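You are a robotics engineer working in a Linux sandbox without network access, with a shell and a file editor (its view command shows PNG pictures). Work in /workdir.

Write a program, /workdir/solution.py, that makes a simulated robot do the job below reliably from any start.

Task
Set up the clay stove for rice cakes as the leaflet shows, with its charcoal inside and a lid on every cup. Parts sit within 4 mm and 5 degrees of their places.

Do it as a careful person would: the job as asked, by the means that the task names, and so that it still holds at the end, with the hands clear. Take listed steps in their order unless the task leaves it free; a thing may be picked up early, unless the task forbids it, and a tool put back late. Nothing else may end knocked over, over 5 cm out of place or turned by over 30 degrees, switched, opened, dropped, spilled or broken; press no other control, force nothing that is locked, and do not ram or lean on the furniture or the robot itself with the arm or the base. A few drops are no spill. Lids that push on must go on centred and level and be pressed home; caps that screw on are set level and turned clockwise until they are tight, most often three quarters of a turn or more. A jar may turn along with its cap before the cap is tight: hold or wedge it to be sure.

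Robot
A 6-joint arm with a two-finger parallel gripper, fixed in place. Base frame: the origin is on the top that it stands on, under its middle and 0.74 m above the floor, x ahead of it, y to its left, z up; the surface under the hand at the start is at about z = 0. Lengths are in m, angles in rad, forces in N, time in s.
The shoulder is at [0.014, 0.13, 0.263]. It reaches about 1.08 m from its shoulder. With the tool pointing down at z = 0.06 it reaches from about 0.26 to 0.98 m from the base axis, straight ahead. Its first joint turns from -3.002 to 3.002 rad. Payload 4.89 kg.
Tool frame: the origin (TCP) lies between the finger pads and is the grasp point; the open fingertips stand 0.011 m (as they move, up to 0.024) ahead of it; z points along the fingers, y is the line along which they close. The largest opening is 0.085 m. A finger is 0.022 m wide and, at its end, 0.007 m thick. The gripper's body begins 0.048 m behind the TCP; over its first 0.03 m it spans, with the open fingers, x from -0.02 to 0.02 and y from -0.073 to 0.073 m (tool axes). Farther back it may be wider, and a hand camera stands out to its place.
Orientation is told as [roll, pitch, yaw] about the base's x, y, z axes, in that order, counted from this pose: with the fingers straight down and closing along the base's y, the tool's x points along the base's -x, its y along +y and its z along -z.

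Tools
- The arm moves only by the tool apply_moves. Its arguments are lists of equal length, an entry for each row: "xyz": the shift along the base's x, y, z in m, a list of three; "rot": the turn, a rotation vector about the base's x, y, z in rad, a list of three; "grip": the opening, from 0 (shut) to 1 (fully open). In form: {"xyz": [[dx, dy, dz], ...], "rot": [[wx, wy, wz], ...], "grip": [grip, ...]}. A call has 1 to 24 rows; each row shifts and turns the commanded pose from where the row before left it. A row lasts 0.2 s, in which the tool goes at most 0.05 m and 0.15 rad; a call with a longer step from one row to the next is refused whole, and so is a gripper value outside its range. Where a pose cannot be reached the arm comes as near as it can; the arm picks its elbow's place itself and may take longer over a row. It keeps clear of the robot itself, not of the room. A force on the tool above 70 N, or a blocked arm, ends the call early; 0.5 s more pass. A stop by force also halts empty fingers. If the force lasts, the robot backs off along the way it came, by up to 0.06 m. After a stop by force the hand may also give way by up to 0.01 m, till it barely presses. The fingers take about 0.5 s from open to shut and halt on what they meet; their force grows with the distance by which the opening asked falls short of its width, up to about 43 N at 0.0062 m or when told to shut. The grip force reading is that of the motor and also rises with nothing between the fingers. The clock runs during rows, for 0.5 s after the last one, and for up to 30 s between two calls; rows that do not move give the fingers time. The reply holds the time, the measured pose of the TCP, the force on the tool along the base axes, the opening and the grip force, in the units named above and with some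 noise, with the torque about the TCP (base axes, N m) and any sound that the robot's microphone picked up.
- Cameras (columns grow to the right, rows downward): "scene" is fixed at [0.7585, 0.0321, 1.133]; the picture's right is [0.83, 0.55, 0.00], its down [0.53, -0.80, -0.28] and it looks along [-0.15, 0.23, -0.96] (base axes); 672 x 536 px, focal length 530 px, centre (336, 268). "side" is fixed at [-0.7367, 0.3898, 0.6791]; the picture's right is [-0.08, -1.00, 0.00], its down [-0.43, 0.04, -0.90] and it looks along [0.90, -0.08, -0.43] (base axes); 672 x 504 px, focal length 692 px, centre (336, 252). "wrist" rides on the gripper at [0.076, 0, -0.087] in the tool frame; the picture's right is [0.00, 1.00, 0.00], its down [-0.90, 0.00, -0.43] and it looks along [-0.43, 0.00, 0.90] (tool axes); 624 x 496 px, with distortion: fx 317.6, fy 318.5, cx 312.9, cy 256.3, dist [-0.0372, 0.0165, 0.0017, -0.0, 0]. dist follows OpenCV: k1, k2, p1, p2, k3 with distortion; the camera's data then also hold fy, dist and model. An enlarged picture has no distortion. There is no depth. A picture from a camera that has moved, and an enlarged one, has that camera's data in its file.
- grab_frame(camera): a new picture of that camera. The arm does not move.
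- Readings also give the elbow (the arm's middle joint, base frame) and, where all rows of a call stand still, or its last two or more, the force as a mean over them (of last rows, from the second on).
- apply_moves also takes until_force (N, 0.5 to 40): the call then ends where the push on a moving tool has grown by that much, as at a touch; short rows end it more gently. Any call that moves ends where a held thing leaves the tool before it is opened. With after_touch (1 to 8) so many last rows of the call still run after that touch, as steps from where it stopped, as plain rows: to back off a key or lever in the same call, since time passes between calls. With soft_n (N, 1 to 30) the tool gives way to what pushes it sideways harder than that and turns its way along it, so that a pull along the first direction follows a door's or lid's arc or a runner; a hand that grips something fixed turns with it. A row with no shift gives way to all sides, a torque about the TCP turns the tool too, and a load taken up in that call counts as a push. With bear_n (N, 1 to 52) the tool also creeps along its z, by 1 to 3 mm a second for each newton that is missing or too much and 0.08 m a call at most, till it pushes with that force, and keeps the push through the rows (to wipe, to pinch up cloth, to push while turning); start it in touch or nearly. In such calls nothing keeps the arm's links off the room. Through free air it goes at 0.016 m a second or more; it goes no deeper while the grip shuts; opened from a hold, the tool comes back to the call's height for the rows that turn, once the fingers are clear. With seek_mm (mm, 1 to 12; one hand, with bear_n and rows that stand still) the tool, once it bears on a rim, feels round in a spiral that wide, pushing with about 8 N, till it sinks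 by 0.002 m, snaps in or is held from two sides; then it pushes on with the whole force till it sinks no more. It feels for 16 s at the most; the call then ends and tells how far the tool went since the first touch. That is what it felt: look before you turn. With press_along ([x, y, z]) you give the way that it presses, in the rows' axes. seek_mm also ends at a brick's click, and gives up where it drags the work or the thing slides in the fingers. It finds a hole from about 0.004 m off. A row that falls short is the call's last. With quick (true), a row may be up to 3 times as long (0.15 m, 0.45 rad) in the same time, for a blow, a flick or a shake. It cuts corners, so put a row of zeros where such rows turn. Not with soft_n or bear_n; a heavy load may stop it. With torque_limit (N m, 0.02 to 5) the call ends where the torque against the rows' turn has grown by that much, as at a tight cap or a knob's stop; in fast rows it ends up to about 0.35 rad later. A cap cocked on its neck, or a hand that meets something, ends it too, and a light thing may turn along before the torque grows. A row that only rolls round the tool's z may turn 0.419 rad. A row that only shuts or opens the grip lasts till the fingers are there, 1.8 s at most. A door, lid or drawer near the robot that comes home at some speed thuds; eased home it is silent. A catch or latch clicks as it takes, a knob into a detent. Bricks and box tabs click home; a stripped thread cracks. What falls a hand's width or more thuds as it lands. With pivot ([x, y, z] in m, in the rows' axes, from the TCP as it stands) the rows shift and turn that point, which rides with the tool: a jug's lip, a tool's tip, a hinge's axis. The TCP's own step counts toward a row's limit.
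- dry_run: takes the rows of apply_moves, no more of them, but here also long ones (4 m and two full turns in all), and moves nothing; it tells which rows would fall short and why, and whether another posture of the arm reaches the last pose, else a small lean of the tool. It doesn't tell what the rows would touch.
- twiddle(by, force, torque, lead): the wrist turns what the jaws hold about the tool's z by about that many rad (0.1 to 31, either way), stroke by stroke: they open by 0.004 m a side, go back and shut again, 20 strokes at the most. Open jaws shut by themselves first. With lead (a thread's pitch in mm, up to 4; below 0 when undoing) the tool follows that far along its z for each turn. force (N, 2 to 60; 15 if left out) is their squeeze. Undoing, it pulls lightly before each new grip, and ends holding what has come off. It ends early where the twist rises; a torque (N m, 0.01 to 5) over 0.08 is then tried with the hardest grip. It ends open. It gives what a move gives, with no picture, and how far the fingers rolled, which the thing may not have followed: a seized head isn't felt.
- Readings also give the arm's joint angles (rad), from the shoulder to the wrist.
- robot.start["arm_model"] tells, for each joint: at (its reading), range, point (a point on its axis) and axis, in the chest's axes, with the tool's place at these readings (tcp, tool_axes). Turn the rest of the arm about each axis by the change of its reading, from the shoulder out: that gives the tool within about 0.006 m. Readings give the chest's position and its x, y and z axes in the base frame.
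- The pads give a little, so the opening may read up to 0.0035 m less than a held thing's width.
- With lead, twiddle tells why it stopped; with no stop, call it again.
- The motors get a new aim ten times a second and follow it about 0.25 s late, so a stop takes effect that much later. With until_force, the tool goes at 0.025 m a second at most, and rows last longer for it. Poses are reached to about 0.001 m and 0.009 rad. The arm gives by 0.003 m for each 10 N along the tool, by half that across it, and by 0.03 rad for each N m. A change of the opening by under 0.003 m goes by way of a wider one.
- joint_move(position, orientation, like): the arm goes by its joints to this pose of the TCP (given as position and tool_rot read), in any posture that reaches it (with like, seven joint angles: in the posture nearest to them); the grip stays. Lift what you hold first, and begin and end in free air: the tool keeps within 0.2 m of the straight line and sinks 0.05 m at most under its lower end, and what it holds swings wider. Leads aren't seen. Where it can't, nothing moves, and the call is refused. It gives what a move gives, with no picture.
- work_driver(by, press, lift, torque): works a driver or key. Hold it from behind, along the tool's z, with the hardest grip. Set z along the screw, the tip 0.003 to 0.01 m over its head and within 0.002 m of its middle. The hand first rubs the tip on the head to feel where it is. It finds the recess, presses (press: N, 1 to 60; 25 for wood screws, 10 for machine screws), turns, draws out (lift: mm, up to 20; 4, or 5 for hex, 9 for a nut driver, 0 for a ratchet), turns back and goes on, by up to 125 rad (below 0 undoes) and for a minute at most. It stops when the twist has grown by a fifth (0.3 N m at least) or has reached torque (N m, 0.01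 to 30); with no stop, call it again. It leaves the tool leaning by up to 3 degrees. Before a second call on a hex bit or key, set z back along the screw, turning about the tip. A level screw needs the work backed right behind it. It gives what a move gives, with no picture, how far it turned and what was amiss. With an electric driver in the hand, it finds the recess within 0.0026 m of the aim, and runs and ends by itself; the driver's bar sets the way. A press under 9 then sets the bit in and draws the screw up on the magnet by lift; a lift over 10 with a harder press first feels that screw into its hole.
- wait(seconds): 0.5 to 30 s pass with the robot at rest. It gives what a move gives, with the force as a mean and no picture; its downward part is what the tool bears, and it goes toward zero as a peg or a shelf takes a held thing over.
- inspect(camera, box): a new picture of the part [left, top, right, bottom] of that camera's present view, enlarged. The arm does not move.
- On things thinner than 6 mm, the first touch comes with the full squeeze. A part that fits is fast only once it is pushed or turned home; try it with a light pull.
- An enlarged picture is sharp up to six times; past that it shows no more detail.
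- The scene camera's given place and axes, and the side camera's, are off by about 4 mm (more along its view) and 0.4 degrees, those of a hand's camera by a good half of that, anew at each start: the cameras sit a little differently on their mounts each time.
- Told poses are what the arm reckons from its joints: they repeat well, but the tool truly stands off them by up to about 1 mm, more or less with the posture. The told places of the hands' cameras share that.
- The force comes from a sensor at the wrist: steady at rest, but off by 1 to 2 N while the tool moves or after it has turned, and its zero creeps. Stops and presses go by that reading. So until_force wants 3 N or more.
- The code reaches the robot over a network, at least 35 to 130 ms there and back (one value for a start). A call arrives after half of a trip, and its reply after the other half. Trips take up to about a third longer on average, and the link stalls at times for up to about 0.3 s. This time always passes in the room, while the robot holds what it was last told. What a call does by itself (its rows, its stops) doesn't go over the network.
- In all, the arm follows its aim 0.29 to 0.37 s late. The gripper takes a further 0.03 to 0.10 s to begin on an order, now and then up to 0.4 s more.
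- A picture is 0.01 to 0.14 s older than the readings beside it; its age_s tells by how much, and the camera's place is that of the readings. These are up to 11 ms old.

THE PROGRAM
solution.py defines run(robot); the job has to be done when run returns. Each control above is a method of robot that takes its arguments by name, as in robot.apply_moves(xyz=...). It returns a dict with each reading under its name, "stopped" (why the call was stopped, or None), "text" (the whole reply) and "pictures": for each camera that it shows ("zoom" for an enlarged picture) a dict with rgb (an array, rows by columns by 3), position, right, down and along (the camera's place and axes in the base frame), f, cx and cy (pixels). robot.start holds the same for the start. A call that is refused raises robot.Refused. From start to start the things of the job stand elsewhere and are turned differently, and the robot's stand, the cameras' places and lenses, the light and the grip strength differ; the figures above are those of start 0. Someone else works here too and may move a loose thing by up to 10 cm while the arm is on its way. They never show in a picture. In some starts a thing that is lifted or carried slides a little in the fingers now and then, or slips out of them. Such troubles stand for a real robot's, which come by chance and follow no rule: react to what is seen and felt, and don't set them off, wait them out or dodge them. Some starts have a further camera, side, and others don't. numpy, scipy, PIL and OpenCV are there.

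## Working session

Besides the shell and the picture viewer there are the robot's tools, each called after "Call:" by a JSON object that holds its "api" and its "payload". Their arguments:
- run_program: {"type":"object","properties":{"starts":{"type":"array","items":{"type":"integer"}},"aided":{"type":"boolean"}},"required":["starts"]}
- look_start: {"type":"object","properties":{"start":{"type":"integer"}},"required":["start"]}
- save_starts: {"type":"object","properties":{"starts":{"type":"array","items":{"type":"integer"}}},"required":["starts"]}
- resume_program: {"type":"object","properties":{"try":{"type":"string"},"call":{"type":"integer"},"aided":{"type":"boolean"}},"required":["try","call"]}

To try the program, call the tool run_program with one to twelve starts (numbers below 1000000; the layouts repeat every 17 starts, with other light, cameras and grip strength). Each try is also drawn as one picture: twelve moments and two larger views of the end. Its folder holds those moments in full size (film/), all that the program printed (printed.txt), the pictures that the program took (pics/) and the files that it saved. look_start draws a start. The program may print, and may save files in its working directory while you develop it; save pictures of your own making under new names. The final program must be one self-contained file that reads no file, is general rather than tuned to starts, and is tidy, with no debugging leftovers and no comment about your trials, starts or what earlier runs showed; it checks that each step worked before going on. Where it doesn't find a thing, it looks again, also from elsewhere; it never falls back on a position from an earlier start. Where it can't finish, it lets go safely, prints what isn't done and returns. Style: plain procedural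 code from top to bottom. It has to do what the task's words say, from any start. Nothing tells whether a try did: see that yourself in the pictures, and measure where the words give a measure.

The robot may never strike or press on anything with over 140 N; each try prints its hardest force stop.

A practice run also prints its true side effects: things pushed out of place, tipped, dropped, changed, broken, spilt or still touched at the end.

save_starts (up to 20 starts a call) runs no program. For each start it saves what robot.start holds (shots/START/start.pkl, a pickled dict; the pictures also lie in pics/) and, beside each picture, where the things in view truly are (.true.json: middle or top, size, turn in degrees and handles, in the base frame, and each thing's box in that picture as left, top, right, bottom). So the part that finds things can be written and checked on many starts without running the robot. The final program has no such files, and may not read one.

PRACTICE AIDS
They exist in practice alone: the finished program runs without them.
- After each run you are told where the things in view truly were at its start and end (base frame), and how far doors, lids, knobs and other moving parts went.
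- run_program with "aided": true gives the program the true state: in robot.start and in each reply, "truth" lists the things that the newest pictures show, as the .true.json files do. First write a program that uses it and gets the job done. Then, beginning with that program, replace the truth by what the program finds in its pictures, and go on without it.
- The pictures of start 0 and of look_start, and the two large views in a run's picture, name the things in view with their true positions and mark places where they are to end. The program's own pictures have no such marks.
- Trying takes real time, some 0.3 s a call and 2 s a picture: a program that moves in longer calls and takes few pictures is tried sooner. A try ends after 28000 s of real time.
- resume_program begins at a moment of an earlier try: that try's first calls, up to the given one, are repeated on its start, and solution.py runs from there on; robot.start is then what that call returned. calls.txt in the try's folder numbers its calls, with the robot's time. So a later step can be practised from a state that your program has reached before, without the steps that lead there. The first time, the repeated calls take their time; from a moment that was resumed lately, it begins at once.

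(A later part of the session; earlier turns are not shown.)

Call:
{"api": "run_program", "payload": {"starts": [41,42,43,44,45,46,47,48,49,50,51,52]}}

```text
start 41: the program ran to its end; ended at 682 s after 466 calls; force stops 0; side effects: none; picture: runs/018_start41/film.png
truly, at the start (base frame, m): clay stove middle [0.535, 0.253, 0.07], turned 0.0 degrees; fire grate middle [0.122, 0.229, 0.012], turned 16.0 degrees; charcoal briquette middle [0.273, 0.212, 0.023], turned -7.0 degrees; cup plate middle [0.221, 0.389, 0.006], turned -10.0 degrees; clay cup middle [0.612, 0.073, 0.012], turned 5.0 degrees; clay lid middle [0.71, 0.373, 0.016], turned -5.0 degrees; clay cup middle [0.781, 0.188, 0.012], turned 15.0 degrees; clay lid middle [0.81, 0.375, 0.016], turned 25.0 degrees; clay cup middle [0.861, 0.1, 0.012], turned 104.0 degrees; clay lid middle [0.9, 0.375, 0.016], turned 50.0 degrees; clay cup middle [0.708, 0.281, 0.012], turned 122.0 degrees; clay lid middle [0.679, 0.456, 0.016], turned 86.0 degrees; clay cup middle [0.8, 0.272, 0.012], turned 173.0 degrees; clay lid middle [0.81, 0.537, 0.016], turned 84.0 degrees; clay cup middle [0.927, 0.286, 0.012], turned -168.0 degrees; clay lid middle [0.907, 0.544, 0.016], turned 127.0 degrees
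truly, at the end (base frame, m): clay stove middle [0.535, 0.253, 0.07], turned 0.0 degrees; fire grate middle [0.535, 0.268, 0.062], turned 30.0 degrees; charcoal briquette middle [0.535, 0.268, 0.083], turned -7.0 degrees; cup plate middle [0.536, 0.268, 0.131], turned 0.0 degrees; clay cup middle [0.536, 0.268, 0.134], turned 5.0 degrees; clay lid middle [0.536, 0.267, 0.156], turned -4.0 degrees; clay cup middle [0.605, 0.246, 0.134], turned 15.0 degrees; clay lid middle [0.606, 0.245, 0.156], turned 12.0 degrees; clay cup middle [0.494, 0.326, 0.134], turned 95.0 degrees; clay lid middle [0.494, 0.326, 0.156], turned 50.0 degrees; clay cup middle [0.537, 0.196, 0.134], turned 122.0 degrees; clay lid middle [0.537, 0.197, 0.156], turned 90.0 degrees; clay cup middle [0.579, 0.326, 0.134], turned 173.0 degrees; clay lid middle [0.579, 0.326, 0.156], turned 84.0 degrees; clay cup middle [0.468, 0.245, 0.134], turned -168.0 degrees; clay lid middle [0.468, 0.245, 0.156], turned 127.0 degrees
The stove is set up.

start 42: the program ran to its end; ended at 547 s after 384 calls; force stops 0; side effects: none; picture: runs/018_start42/film.png
truly, at the start (base frame, m): clay stove middle [0.52, 0.334, 0.07], turned 2.0 degrees; fire grate middle [0.099, 0.274, 0.012], turned -36.0 degrees; charcoal briquette middle [0.355, 0.201, 0.023], turned -11.0 degrees; cup plate middle [0.265, 0.361, 0.006], turned 2.0 degrees; clay cup middle [0.659, 0.143, 0.012], turned -2.0 degrees; clay lid middle [0.717, 0.374, 0.016], turned 2.0 degrees; clay cup middle [0.743, 0.093, 0.012], turned 26.0 degrees; clay lid middle [0.81, 0.375, 0.016], turned 25.0 degrees; clay cup middle [0.926, 0.169, 0.012], turned 72.0 degrees; clay lid middle [0.9, 0.375, 0.016], turned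 50.0 degrees; clay cup middle [0.712, 0.27, 0.012], turned 126.0 degrees; clay lid middle [0.723, 0.467, 0.016], turned 71.0 degrees; clay cup middle [0.808, 0.225, 0.012], turned -180.0 degrees; clay lid middle [0.81, 0.465, 0.016], turned 100.0 degrees; clay cup middle [0.926, 0.273, 0.012], turned -143.0 degrees; clay lid middle [0.901, 0.554, 0.016], turned 140.0 degrees
truly, at the end (base frame, m): clay stove middle [0.52, 0.334, 0.07], turned 2.0 degrees; fire grate middle [0.52, 0.351, 0.062], turned -28.0 degrees; charcoal briquette middle [0.52, 0.351, 0.083], turned -14.0 degrees; cup plate middle [0.52, 0.351, 0.131], turned 2.0 degrees; clay cup middle [0.521, 0.351, 0.134], turned -3.0 degrees; clay lid middle [0.522, 0.352, 0.156], turned 2.0 degrees; clay cup middle [0.523, 0.279, 0.134], turned 56.0 degrees; clay lid middle [0.591, 0.332, 0.156], turned 25.0 degrees; clay cup middle [0.476, 0.408, 0.134], turned 62.0 degrees; clay lid middle [0.477, 0.408, 0.156], turned 50.0 degrees; clay cup middle [0.59, 0.331, 0.134], turned 126.0 degrees; clay lid middle [0.523, 0.28, 0.156], turned 70.0 degrees; clay cup middle [0.561, 0.411, 0.134], turned -179.0 degrees; clay lid middle [0.562, 0.411, 0.156], turned 100.0 degrees; clay cup middle [0.453, 0.326, 0.134], turned -143.0 degrees; clay lid middle [0.454, 0.326, 0.156], turned 140.0 degrees
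The stove is set up.

start 43: the program ran to its end; ended at 630 s after 426 calls; force stops 0; side effects: none; picture: runs/018_start43/film.png
truly, at the start (base frame, m): clay stove middle [0.54, 0.287, 0.07], turned -4.0 degrees; fire grate middle [0.109, 0.187, 0.012], turned 6.0 degrees; charcoal briquette middle [0.308, 0.084, 0.023], turned 3.0 degrees; cup plate middle [0.231, 0.375, 0.006], turned 7.0 degrees; clay cup middle [0.647, 0.091, 0.012], turned -17.0 degrees; clay lid middle [0.72, 0.375, 0.016], turned 0.0 degrees; clay cup middle [0.78, 0.193, 0.012], turned 45.0 degrees; clay lid middle [0.8, 0.37, 0.016], turned 2.0 degrees; clay cup middle [0.79, 0.083, 0.012], turned 52.0 degrees; clay lid middle [0.9, 0.375, 0.016], turned 50.0 degrees; clay cup middle [0.72, 0.285, 0.012], turned 120.0 degrees; clay lid middle [0.72, 0.463, 0.016], turned 81.0 degrees; clay cup middle [0.81, 0.285, 0.012], turned 160.0 degrees; clay lid middle [0.809, 0.452, 0.016], turned 98.0 degrees; clay cup middle [0.929, 0.253, 0.012], turned 178.0 degrees; clay lid middle [0.932, 0.507, 0.016], turned 108.0 degrees
truly, at the end (base frame, m): clay stove middle [0.54, 0.287, 0.07], turned -4.0 degrees; fire grate middle [0.542, 0.303, 0.062], turned -34.0 degrees; charcoal briquette middle [0.542, 0.303, 0.083], turned 3.0 degrees; cup plate middle [0.542, 0.303, 0.131], turned -4.0 degrees; clay cup middle [0.542, 0.303, 0.134], turned -17.0 degrees; clay lid middle [0.542, 0.303, 0.156], turned 0.0 degrees; clay cup middle [0.587, 0.359, 0.134], turned 44.0 degrees; clay lid middle [0.61, 0.277, 0.156], turned 2.0 degrees; clay cup middle [0.609, 0.277, 0.134], turned 52.0 degrees; clay lid middle [0.503, 0.365, 0.156], turned 50.0 degrees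; clay cup middle [0.538, 0.231, 0.134], turned 120.0 degrees; clay lid middle [0.538, 0.231, 0.156], turned 80.0 degrees; clay cup middle [0.502, 0.364, 0.134], turned 140.0 degrees; clay lid middle [0.587, 0.359, 0.156], turned 98.0 degrees; clay cup middle [0.473, 0.285, 0.134], turned 178.0 degrees; clay lid middle [0.473, 0.285, 0.156], turned 108.0 degrees
The stove is set up.

start 44: the program ran to its end; ended at 729 s after 467 calls; force stops 0; side effects: none; picture: runs/018_start44/film.png
truly, at the start (base frame, m): clay stove middle [0.534, 0.29, 0.07], turned 2.0 degrees; fire grate middle [0.083, 0.243, 0.012], turned -31.0 degrees; charcoal briquette middle [0.311, 0.102, 0.023], turned -33.0 degrees; cup plate middle [0.2, 0.401, 0.006], turned 14.0 degrees; clay cup middle [0.673, 0.093, 0.012], turned 13.0 degrees; clay lid middle [0.708, 0.377, 0.016], turned 1.0 degrees; clay cup middle [0.792, 0.135, 0.012], turned 62.0 degrees; clay lid middle [0.81, 0.375, 0.016], turned 25.0 degrees; clay cup middle [0.901, 0.175, 0.012], turned 89.0 degrees; clay lid middle [0.9, 0.375, 0.016], turned 50.0 degrees; clay cup middle [0.72, 0.287, 0.012], turned 113.0 degrees; clay lid middle [0.721, 0.463, 0.016], turned 77.0 degrees; clay cup middle [0.81, 0.285, 0.012], turned 160.0 degrees; clay lid middle [0.81, 0.465, 0.016], turned 100.0 degrees; clay cup middle [0.948, 0.269, 0.012], turned -137.0 degrees; clay lid middle [0.896, 0.557, 0.016], turned 150.0 degrees
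truly, at the end (base frame, m): clay stove middle [0.534, 0.29, 0.07], turned 2.0 degrees; fire grate middle [0.533, 0.306, 0.062], turned -28.0 degrees; charcoal briquette middle [0.534, 0.306, 0.083], turned -33.0 degrees; cup plate middle [0.534, 0.305, 0.131], turned 2.0 degrees; clay cup middle [0.533, 0.305, 0.134], turned 15.0 degrees; clay lid middle [0.533, 0.305, 0.156], turned 2.0 degrees; clay cup middle [0.603, 0.286, 0.134], turned 61.0 degrees; clay lid middle [0.604, 0.287, 0.156], turned 24.0 degrees; clay cup middle [0.489, 0.362, 0.134], turned 78.0 degrees; clay lid middle [0.489, 0.362, 0.156], turned 50.0 degrees; clay cup middle [0.536, 0.234, 0.134], turned 113.0 degrees; clay lid middle [0.535, 0.234, 0.156], turned 76.0 degrees; clay cup middle [0.574, 0.365, 0.134], turned 160.0 degrees; clay lid middle [0.574, 0.365, 0.156], turned 102.0 degrees; clay cup middle [0.466, 0.281, 0.134], turned -138.0 degrees; clay lid middle [0.467, 0.28, 0.156], turned 149.0 degrees
The stove is set up.

start 45: the program ran to its end; ended at 773 s after 477 calls; force stops 0; side effects: none; picture: runs/018_start45/film.png
truly, at the start (base frame, m): clay stove middle [0.54, 0.32, 0.07], turned -1.0 degrees; fire grate middle [0.122, 0.231, 0.012], turned -17.0 degrees; charcoal briquette middle [0.262, 0.187, 0.023], turned -10.0 degrees; cup plate middle [0.22, 0.385, 0.006], turned -3.0 degrees; clay cup middle [0.662, 0.085, 0.012], turned 29.0 degrees; clay lid middle [0.725, 0.371, 0.016], turned -4.0 degrees; clay cup middle [0.787, 0.181, 0.012], turned 58.0 degrees; clay lid middle [0.81, 0.375, 0.016], turned 25.0 degrees; clay cup middle [0.879, 0.112, 0.012], turned 86.0 degrees; clay lid middle [0.9, 0.375, 0.016], turned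 50.0 degrees; clay cup middle [0.72, 0.285, 0.012], turned 120.0 degrees; clay lid middle [0.715, 0.463, 0.016], turned 66.0 degrees; clay cup middle [0.81, 0.285, 0.012], turned 160.0 degrees; clay lid middle [0.81, 0.465, 0.016], turned 100.0 degrees; clay cup middle [0.944, 0.234, 0.012], turned -173.0 degrees; clay lid middle [0.943, 0.471, 0.016], turned 131.0 degrees
truly, at the end (base frame, m): clay stove middle [0.54, 0.32, 0.07], turned -1.0 degrees; fire grate middle [0.54, 0.336, 0.062], turned -31.0 degrees; cup plate middle [0.541, 0.336, 0.131], turned -1.0 degrees; clay cup middle [0.541, 0.336, 0.134], turned 78.0 degrees; clay lid middle [0.542, 0.337, 0.156], turned -2.0 degrees; clay cup middle [0.608, 0.313, 0.134], turned 57.0 degrees; clay lid middle [0.609, 0.314, 0.156], turned 24.0 degrees; clay cup middle [0.499, 0.395, 0.134], turned 76.0 degrees; clay lid middle [0.499, 0.395, 0.156], turned 50.0 degrees; clay cup middle [0.539, 0.264, 0.134], turned 120.0 degrees; clay lid middle [0.54, 0.265, 0.156], turned 66.0 degrees; clay cup middle [0.584, 0.394, 0.134], turned 159.0 degrees; clay lid middle [0.584, 0.394, 0.156], turned 100.0 degrees; clay cup middle [0.472, 0.316, 0.134], turned -173.0 degrees; clay lid middle [0.472, 0.316, 0.156], turned 131.0 degrees; air shutter middle [0.537, 0.201, 0.045], turned -2.0 degrees
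The stove is set up.

start 46: the program ran to its end; ended at 768 s after 487 calls; force stops 0; side effects: none; picture: runs/018_start46/film.png
truly, at the start (base frame, m): clay stove middle [0.541, 0.279, 0.07], turned 1.0 degrees; fire grate middle [0.108, 0.282, 0.012], turned -17.0 degrees; charcoal briquette middle [0.235, 0.187, 0.023], turned -19.0 degrees; cup plate middle [0.268, 0.368, 0.006], turned -10.0 degrees; clay cup middle [0.71, 0.113, 0.012], turned -6.0 degrees; clay lid middle [0.719, 0.38, 0.016], turned -1.0 degrees; clay cup middle [0.814, 0.196, 0.012], turned 19.0 degrees; clay lid middle [0.81, 0.375, 0.016], turned 25.0 degrees; clay cup middle [0.909, 0.102, 0.012], turned 55.0 degrees; clay lid middle [0.9, 0.375, 0.016], turned 50.0 degrees; clay cup middle [0.711, 0.234, 0.012], turned 99.0 degrees; clay lid middle [0.669, 0.47, 0.016], turned 74.0 degrees; clay cup middle [0.812, 0.283, 0.012], turned 164.0 degrees; clay lid middle [0.793, 0.471, 0.016], turned 79.0 degrees; clay cup middle [0.909, 0.247, 0.012], turned -141.0 degrees; clay lid middle [0.897, 0.473, 0.016], turned 113.0 degrees
truly, at the end (base frame, m): clay stove middle [0.541, 0.279, 0.07], turned 1.0 degrees; fire grate middle [0.541, 0.295, 0.062], turned -29.0 degrees; charcoal briquette middle [0.542, 0.294, 0.083], turned -20.0 degrees; cup plate middle [0.541, 0.294, 0.131], turned 1.0 degrees; clay cup middle [0.542, 0.294, 0.134], turned -6.0 degrees; clay lid middle [0.542, 0.294, 0.156], turned -2.0 degrees; clay cup middle [0.61, 0.273, 0.134], turned 18.0 degrees; clay lid middle [0.61, 0.273, 0.156], turned 25.0 degrees; clay cup middle [0.498, 0.351, 0.134], turned 45.0 degrees; clay lid middle [0.498, 0.351, 0.156], turned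 50.0 degrees; clay cup middle [0.543, 0.222, 0.134], turned -46.0 degrees; clay lid middle [0.543, 0.222, 0.156], turned 77.0 degrees; clay cup middle [0.583, 0.353, 0.134], turned 163.0 degrees; clay lid middle [0.583, 0.354, 0.156], turned 83.0 degrees; clay cup middle [0.473, 0.271, 0.134], turned -141.0 degrees; clay lid middle [0.474, 0.271, 0.156], turned 113.0 degrees
The stove is set up.

start 47: the program ran to its end; ended at 582 s after 392 calls; force stops 0; side effects: none; picture: runs/018_start47/film.png
truly, at the start (base frame, m): clay stove middle [0.533, 0.319, 0.07], turned 0.0 degrees; fire grate middle [0.131, 0.232, 0.012], turned -21.0 degrees; charcoal briquette middle [0.306, 0.155, 0.023], turned 27.0 degrees; cup plate middle [0.276, 0.367, 0.006], turned 0.0 degrees; clay cup middle [0.665, 0.115, 0.012], turned -5.0 degrees; clay lid middle [0.72, 0.375, 0.016], turned 0.0 degrees; clay cup middle [0.787, 0.193, 0.012], turned 49.0 degrees; clay lid middle [0.803, 0.378, 0.016], turned 5.0 degrees; clay cup middle [0.883, 0.167, 0.012], turned 95.0 degrees; clay lid middle [0.9, 0.375, 0.016], turned 50.0 degrees; clay cup middle [0.714, 0.287, 0.012], turned 126.0 degrees; clay lid middle [0.713, 0.462, 0.016], turned 90.0 degrees; clay cup middle [0.81, 0.285, 0.012], turned 160.0 degrees; clay lid middle [0.808, 0.472, 0.016], turned 95.0 degrees; clay cup middle [0.944, 0.247, 0.012], turned -170.0 degrees; clay lid middle [0.898, 0.492, 0.016], turned 128.0 degrees
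truly, at the end (base frame, m): clay stove middle [0.533, 0.319, 0.07], turned 0.0 degrees; fire grate middle [0.533, 0.334, 0.062], turned -30.0 degrees; charcoal briquette middle [0.533, 0.334, 0.083], turned 27.0 degrees; cup plate middle [0.533, 0.334, 0.131], turned 0.0 degrees; clay cup middle [0.534, 0.334, 0.134], turned -5.0 degrees; clay lid middle [0.535, 0.335, 0.156], turned 0.0 degrees; clay cup middle [0.602, 0.313, 0.134], turned 49.0 degrees; clay lid middle [0.603, 0.313, 0.156], turned 5.0 degrees; clay cup middle [0.491, 0.393, 0.134], turned 85.0 degrees; clay lid middle [0.491, 0.393, 0.156], turned 50.0 degrees; clay cup middle [0.534, 0.263, 0.134], turned 126.0 degrees; clay lid middle [0.534, 0.263, 0.156], turned 90.0 degrees; clay cup middle [0.575, 0.393, 0.134], turned 159.0 degrees; clay lid middle [0.575, 0.394, 0.156], turned 95.0 degrees; clay cup middle [0.465, 0.312, 0.134], turned -170.0 degrees; clay lid middle [0.466, 0.311, 0.156], turned 128.0 degrees
The stove is set up.

start 48: the program ran to its end; ended at 635 s after 431 calls; force stops 0; side effects: none; picture: runs/018_start48/film.png
truly, at the start (base frame, m): clay stove middle [0.542, 0.296, 0.07], turned 3.0 degrees; fire grate middle [0.082, 0.26, 0.012], turned -19.0 degrees; charcoal briquette middle [0.219, 0.178, 0.023], turned -8.0 degrees; cup plate middle [0.285, 0.367, 0.006], turned 2.0 degrees; clay cup middle [0.688, 0.101, 0.012], turned 1.0 degrees; clay lid middle [0.72, 0.375, 0.016], turned 0.0 degrees; clay cup middle [0.747, 0.189, 0.012], turned 44.0 degrees; clay lid middle [0.81, 0.375, 0.016], turned 25.0 degrees; clay cup middle [0.835, 0.076, 0.012], turned 59.0 degrees; clay lid middle [0.9, 0.375, 0.016], turned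 50.0 degrees; clay cup middle [0.72, 0.285, 0.012], turned 120.0 degrees; clay lid middle [0.723, 0.464, 0.016], turned 79.0 degrees; clay cup middle [0.81, 0.285, 0.012], turned 160.0 degrees; clay lid middle [0.804, 0.46, 0.016], turned 95.0 degrees; clay cup middle [0.931, 0.197, 0.012], turned -131.0 degrees; clay lid middle [0.899, 0.514, 0.016], turned 104.0 degrees
truly, at the end (base frame, m): clay stove middle [0.542, 0.296, 0.07], turned 3.0 degrees; fire grate middle [0.541, 0.312, 0.062], turned -27.0 degrees; charcoal briquette middle [0.542, 0.312, 0.083], turned -8.0 degrees; cup plate middle [0.541, 0.311, 0.131], turned 3.0 degrees; clay cup middle [0.541, 0.312, 0.134], turned 1.0 degrees; clay lid middle [0.541, 0.313, 0.156], turned 0.0 degrees; clay cup middle [0.545, 0.24, 0.134], turned 64.0 degrees; clay lid middle [0.611, 0.294, 0.156], turned 24.0 degrees; clay cup middle [0.58, 0.373, 0.134], turned 59.0 degrees; clay lid middle [0.494, 0.368, 0.156], turned 50.0 degrees; clay cup middle [0.611, 0.294, 0.134], turned 119.0 degrees; clay lid middle [0.546, 0.24, 0.156], turned 78.0 degrees; clay cup middle [0.495, 0.368, 0.134], turned 139.0 degrees; clay lid middle [0.58, 0.373, 0.156], turned 95.0 degrees; clay cup middle [0.474, 0.286, 0.134], turned -118.0 degrees; clay lid middle [0.474, 0.286, 0.156], turned 104.0 degrees
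The stove is set up.

start 49: the program ran to its end; ended at 140 s after 98 calls; force stops 0; side effects: none; picture: runs/018_start49/film.png
truly, at the start (base frame, m): clay stove middle [0.538, 0.346, 0.07], turned 5.0 degrees; fire grate middle [0.089, 0.215, 0.012], turned 0.0 degrees; charcoal briquette middle [0.339, 0.116, 0.023], turned -8.0 degrees; cup plate middle [0.254, 0.386, 0.006], turned 13.0 degrees; clay cup middle [0.642, 0.092, 0.012], turned -2.0 degrees; clay lid middle [0.718, 0.37, 0.016], turned 1.0 degrees; clay cup middle [0.757, 0.138, 0.012], turned 36.0 degrees; clay lid middle [0.81, 0.375, 0.016], turned 25.0 degrees; clay cup middle [0.859, 0.124, 0.012], turned 94.0 degrees; clay lid middle [0.9, 0.375, 0.016], turned 50.0 degrees; clay cup middle [0.719, 0.276, 0.012], turned 108.0 degrees; clay lid middle [0.716, 0.452, 0.016], turned 74.0 degrees; clay cup middle [0.806, 0.266, 0.012], turned 165.0 degrees; clay lid middle [0.81, 0.465, 0.016], turned 100.0 degrees; clay cup middle [0.944, 0.261, 0.012], turned -161.0 degrees; clay lid middle [0.895, 0.494, 0.016], turned 99.0 degrees
truly, at the end (base frame, m): clay stove middle [0.538, 0.346, 0.07], turned 5.0 degrees; fire grate middle [0.089, 0.215, 0.012], turned 1.0 degrees; charcoal briquette middle [0.339, 0.116, 0.023], turned -8.0 degrees; cup plate middle [0.254, 0.386, 0.006], turned 13.0 degrees; clay cup middle [0.642, 0.092, 0.012], turned -2.0 degrees; clay lid middle [0.718, 0.37, 0.016], turned 1.0 degrees; clay cup middle [0.757, 0.138, 0.012], turned 36.0 degrees; clay lid middle [0.81, 0.375, 0.016], turned 25.0 degrees; clay cup middle [0.859, 0.124, 0.012], turned 94.0 degrees; clay lid middle [0.9, 0.375, 0.016], turned 50.0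 degrees; clay cup middle [0.719, 0.276, 0.012], turned 108.0 degrees; clay lid middle [0.716, 0.452, 0.016], turned 74.0 degrees; clay cup middle [0.806, 0.266, 0.012], turned 165.0 degrees; clay lid middle [0.81, 0.465, 0.016], turned 100.0 degrees; clay cup middle [0.944, 0.261, 0.012], turned -161.0 degrees; clay lid middle [0.895, 0.494, 0.016], turned 99.0 degrees
Stopping: the grate does not get into its place.
Not in place: the grate, the charcoal, the door, the cup plate, cup 1, cup 2, cup 3, cup 4, cup 5, cup 6, lid 1, lid 2, lid 3, lid 4, lid 5, lid 6.

start 50: the program ran to its end; ended at 566 s after 379 calls; force stops 0; side effects: none; picture: runs/018_start50/film.png
truly, at the start (base frame, m): clay stove middle [0.53, 0.282, 0.07], turned 4.0 degrees; fire grate middle [0.083, 0.23, 0.012], turned -9.0 degrees; charcoal briquette middle [0.326, 0.195, 0.023], turned -25.0 degrees; cup plate middle [0.24, 0.379, 0.006], turned -11.0 degrees; clay cup middle [0.71, 0.187, 0.012], turned 4.0 degrees; clay lid middle [0.704, 0.381, 0.016], turned 3.0 degrees; clay cup middle [0.796, 0.099, 0.012], turned 72.0 degrees; clay lid middle [0.792, 0.376, 0.016], turned 24.0 degrees; clay cup middle [0.914, 0.18, 0.012], turned 72.0 degrees; clay lid middle [0.891, 0.376, 0.016], turned 31.0 degrees; clay cup middle [0.714, 0.271, 0.012], turned 101.0 degrees; clay lid middle [0.718, 0.463, 0.016], turned 81.0 degrees; clay cup middle [0.806, 0.274, 0.012], turned 155.0 degrees; clay lid middle [0.81, 0.465, 0.016], turned 100.0 degrees; clay cup middle [0.925, 0.286, 0.012], turned -165.0 degrees; clay lid middle [0.908, 0.474, 0.016], turned 151.0 degrees
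truly, at the end (base frame, m): clay stove middle [0.53, 0.282, 0.07], turned 4.0 degrees; fire grate middle [0.529, 0.297, 0.062], turned 4.0 degrees; charcoal briquette middle [0.528, 0.297, 0.083], turned -25.0 degrees; cup plate middle [0.528, 0.299, 0.131], turned 4.0 degrees; clay cup middle [0.528, 0.299, 0.134], turned 4.0 degrees; clay lid middle [0.528, 0.299, 0.156], turned 3.0 degrees; clay cup middle [0.598, 0.282, 0.134], turned 72.0 degrees; clay lid middle [0.598, 0.282, 0.156], turned 24.0 degrees; clay cup middle [0.482, 0.354, 0.134], turned 62.0 degrees; clay lid middle [0.482, 0.354, 0.156], turned 31.0 degrees; clay cup middle [0.534, 0.227, 0.134], turned 111.0 degrees; clay lid middle [0.534, 0.227, 0.156], turned 81.0 degrees; clay cup middle [0.566, 0.36, 0.134], turned 155.0 degrees; clay lid middle [0.566, 0.36, 0.156], turned 100.0 degrees; clay cup middle [0.462, 0.271, 0.134], turned -165.0 degrees; clay lid middle [0.462, 0.272, 0.156], turned 153.0 degrees
The stove is set up.

start 51: the program ran to its end; ended at 569 s after 384 calls; force stops 0; side effects: none; picture: runs/018_start51/film.png
truly, at the start (base frame, m): clay stove middle [0.528, 0.338, 0.07], turned 2.0 degrees; fire grate middle [0.149, 0.197, 0.012], turned 8.0 degrees; charcoal briquette middle [0.27, 0.203, 0.023], turned -5.0 degrees; cup plate middle [0.212, 0.415, 0.006], turned 4.0 degrees; clay cup middle [0.641, 0.066, 0.012], turned -3.0 degrees; clay lid middle [0.711, 0.376, 0.016], turned -5.0 degrees; clay cup middle [0.75, 0.114, 0.012], turned 13.0 degrees; clay lid middle [0.81, 0.375, 0.016], turned 25.0 degrees; clay cup middle [0.907, 0.161, 0.012], turned 47.0 degrees; clay lid middle [0.9, 0.375, 0.016], turned 50.0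 degrees; clay cup middle [0.712, 0.271, 0.012], turned 111.0 degrees; clay lid middle [0.707, 0.46, 0.016], turned 79.0 degrees; clay cup middle [0.806, 0.205, 0.012], turned 150.0 degrees; clay lid middle [0.807, 0.467, 0.016], turned 98.0 degrees; clay cup middle [0.897, 0.288, 0.012], turned 179.0 degrees; clay lid middle [0.867, 0.56, 0.016], turned 136.0 degrees
truly, at the end (base frame, m): clay stove middle [0.528, 0.338, 0.07], turned 2.0 degrees; fire grate middle [0.527, 0.354, 0.062], turned 3.0 degrees; cup plate middle [0.527, 0.354, 0.131], turned 2.0 degrees; clay cup middle [0.527, 0.354, 0.134], turned -4.0 degrees; clay lid middle [0.527, 0.354, 0.156], turned -5.0 degrees; clay cup middle [0.529, 0.282, 0.134], turned 44.0 degrees; clay lid middle [0.596, 0.334, 0.156], turned 24.0 degrees; clay cup middle [0.482, 0.411, 0.134], turned 37.0 degrees; clay lid middle [0.483, 0.411, 0.156], turned 50.0 degrees; clay cup middle [0.596, 0.333, 0.134], turned 111.0 degrees; clay lid middle [0.529, 0.282, 0.156], turned 79.0 degrees; clay cup middle [0.567, 0.413, 0.134], turned 150.0 degrees; clay lid middle [0.567, 0.413, 0.156], turned 98.0 degrees; clay cup middle [0.459, 0.33, 0.134], turned 180.0 degrees; clay lid middle [0.46, 0.33, 0.156], turned 136.0 degrees; air shutter middle [0.532, 0.22, 0.045], turned 2.0 degrees
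The stove is set up.

start 52: the program ran to its end; ended at 547 s after 382 calls; force stops 0; side effects: none; picture: runs/018_start52/film.png
truly, at the start (base frame, m): clay stove middle [0.525, 0.294, 0.07], turned 1.0 degrees; fire grate middle [0.088, 0.225, 0.012], turned -19.0 degrees; charcoal briquette middle [0.262, 0.19, 0.023], turned -22.0 degrees; cup plate middle [0.22, 0.385, 0.006], turned 14.0 degrees; clay cup middle [0.705, 0.155, 0.012], turned 8.0 degrees; clay lid middle [0.72, 0.373, 0.016], turned -2.0 degrees; clay cup middle [0.803, 0.096, 0.012], turned 47.0 degrees; clay lid middle [0.81, 0.375, 0.016], turned 25.0 degrees; clay cup middle [0.934, 0.144, 0.012], turned 82.0 degrees; clay lid middle [0.9, 0.375, 0.016], turned 50.0 degrees; clay cup middle [0.699, 0.276, 0.012], turned 114.0 degrees; clay lid middle [0.718, 0.465, 0.016], turned 80.0 degrees; clay cup middle [0.798, 0.283, 0.012], turned 165.0 degrees; clay lid middle [0.805, 0.462, 0.016], turned 99.0 degrees; clay cup middle [0.908, 0.261, 0.012], turned -158.0 degrees; clay lid middle [0.912, 0.544, 0.016], turned 99.0 degrees
truly, at the end (base frame, m): clay stove middle [0.525, 0.294, 0.07], turned 1.0 degrees; fire grate middle [0.525, 0.309, 0.062], turned -29.0 degrees; charcoal briquette middle [0.525, 0.309, 0.083], turned -22.0 degrees; cup plate middle [0.526, 0.31, 0.131], turned 1.0 degrees; clay cup middle [0.526, 0.31, 0.134], turned 8.0 degrees; clay lid middle [0.526, 0.311, 0.156], turned -2.0 degrees; clay cup middle [0.595, 0.29, 0.134], turned 47.0 degrees; clay lid middle [0.595, 0.29, 0.156], turned 25.0 degrees; clay cup middle [0.483, 0.367, 0.134], turned 73.0 degrees; clay lid middle [0.483, 0.368, 0.156], turned 50.0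 degrees; clay cup middle [0.527, 0.238, 0.134], turned 115.0 degrees; clay lid middle [0.528, 0.238, 0.156], turned 76.0 degrees; clay cup middle [0.567, 0.37, 0.134], turned 165.0 degrees; clay lid middle [0.567, 0.37, 0.156], turned 100.0 degrees; clay cup middle [0.458, 0.286, 0.134], turned -154.0 degrees; clay lid middle [0.459, 0.286, 0.156], turned 102.0 degrees
The stove is set up.
```

```bash
cd /workdir; ls runs | tail -20; cat runs/018_start49/log.txt | cut -c1-220 | tail -120
```

```text
016_start12
016_start2
016_start3
016_start8
017_start12
017_start2
017_start3
017_start8
018_start41
018_start42
018_start43
018_start44
018_start45
018_start46
018_start47
018_start48
018_start49
018_start50
018_start51
018_start52
[21 24.7] stove [537.0, 362.0, 0.0] yaw 4.0 tilt 0.0 leaflet [553.4, 527.9, 0.0] yaw -0.6 tilt 0.0
[21 24.7] [('grate', 90, 221), ('charcoal', 339, 119), ('door', 474, 152), ('plate', 252, 389), ('cup', 810, 269), ('cup', 723, 278), ('cup', 861, 128), ('cup', 759, 140), ('cup', 645, 95), ('cup', 948, 263), ('lid', 720
[25 42.8]   fit measure PLATE s=0.96 [253.9, 390.2, -0.2] yaw 13.1 tilt 0.0 d=[1.9, 1.2, -0.2]
[27 52.3]   lower False [281.5, 378.9, 100.4] ypr [-22.2, 0.2, -0.3]  F[0.0, -0.4, 0.4] gap 0.0851 ff 0.0
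[32 63.8]   lower False [258.5, 360.5, 93.8] ypr [97.7, -0.1, 0.2]  F[-0.2, 0.0, 0.8] gap 0.0851 ff 0.0
[35 68.0]   fit calibrate PLATE s=0.97 [255.1, 386.6, -0.5] yaw 13.1 tilt 0.1 d=[1.2, -3.6, -0.5]
[35 68.0]   fit calibrate PLATE s=0.96 [254.2, 388.5, -0.4] yaw 13.1 tilt 0.3 d=[0.3, -1.7, -0.4]
[35 68.0]   fit calibrate PLATE s=0.96 [252.3, 388.1, 0.1] yaw 13.1 tilt 0.3 d=[-1.6, -2.1, 0.1]
[35 68.0]   fit calibrate PLATE s=0.95 [251.5, 387.0, -0.3] yaw 13.1 tilt 0.3 d=[-2.4, -3.2, -0.3]
[35 68.0] calib [0.58 1.35 0.  ] [-0.08 -0.89 -0.77  2.26 -2.81  2.68]
[42 83.1]   fit measure_top STOVE_RIM s=0.79 [536.2, 362.2, -0.6] yaw 4.9 tilt 0.0 d=[-0.8, 0.2, -0.6]
[45 90.7]   lower False [549.4, 212.8, 149.9] ypr [94.9, 0.2, 0.1]  F[0.0, 0.4, -0.5] gap 0.0851 ff 0.1
[46 90.7]   fit measure_mouth STOVE_MOUTH s=0.98 [536.6, 362.1, 0.0] yaw 4.9 tilt 0.0 d=[0.4, -0.1, 0.0]
[53 96.3]   fit measure GRATE s=1.00 [88.9, 215.2, -0.1] yaw -0.1 tilt 0.0 d=[-1.1, -5.8, -0.1]
[56 101.2]   lower False [92.0, 234.9, 85.0] ypr [79.7, 17.2, -0.2]  F[0.1, 0.0, 0.5] gap 0.072 ff 0.0
[58 101.2]   fit measure GRATE s=1.00 [89.0, 215.3, -0.3] yaw -0.1 tilt 0.0 d=[0.1, 0.1, -0.3]
[60 106.3]   lower False [89.3, 218.8, 32.7] ypr [79.7, 16.9, -0.1]  F[-0.1, -0.1, -0.2] gap 0.072 ff 0.0
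[61 106.3]   fit measure GRATE s=0.97 [88.8, 215.4, -0.2] yaw -0.1 tilt 0.0 d=[-0.2, 0.1, -0.2]
[62 107.9] TOOK grate  [89.7, 219.4, 32.7] ypr [79.8, 17.0, -0.0] F[-1.1, 0.6, 7.8] gap 0.0568 ff 23.0
[64 110.0] PRINT Trouble with the grate: the arm fell short.
[66 111.2] PRINT Trouble with the grate: the arm fell short.
[68 112.5] PRINT Trouble with the grate: the arm fell short.
[70 113.7] PRINT Trouble with the grate: the arm fell short.
[72 114.9] PRINT Trouble with the grate: the arm fell short.
[74 116.1] PRINT Trouble with the grate: the arm fell short.
[76 117.3] PRINT Trouble with the grate: the arm fell short.
[78 118.5] PRINT Trouble with the grate: the arm fell short.
[80 119.8] PRINT Trouble with the grate: the arm fell short.
[82 121.0] PRINT Trouble with the grate: the arm fell short.
[84 122.2] PRINT Trouble with the grate: the arm fell short.
[86 123.5] PRINT Trouble with the grate: the arm fell short.
[88 124.6] PRINT Trouble with the grate: the arm fell short.
[90 125.8] PRINT Trouble with the grate: the arm fell short.
[92 127.0] PRINT Trouble with the grate: the arm fell short.
[92 127.0] PRINT Stopping: the grate does not get into its place.
[95 133.8]   lower True [89.5, 218.8, 32.3] ypr [79.7, 16.9, -0.1] load at [88.9, 215.2, -0.3] yaw -0.2 tilt 0.1 F[0.1, -0.2, -2.2] gap 0.0568 ff 22.7
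[98 139.8] PRINT Not in place: the grate, the charcoal, the door, the cup plate, cup 1, cup 2, cup 3, cup 4, cup 5, cup 6, lid 1, lid 2, lid 3, lid 4, lid 5, lid 6.
[98 139.8] cpu 29
```

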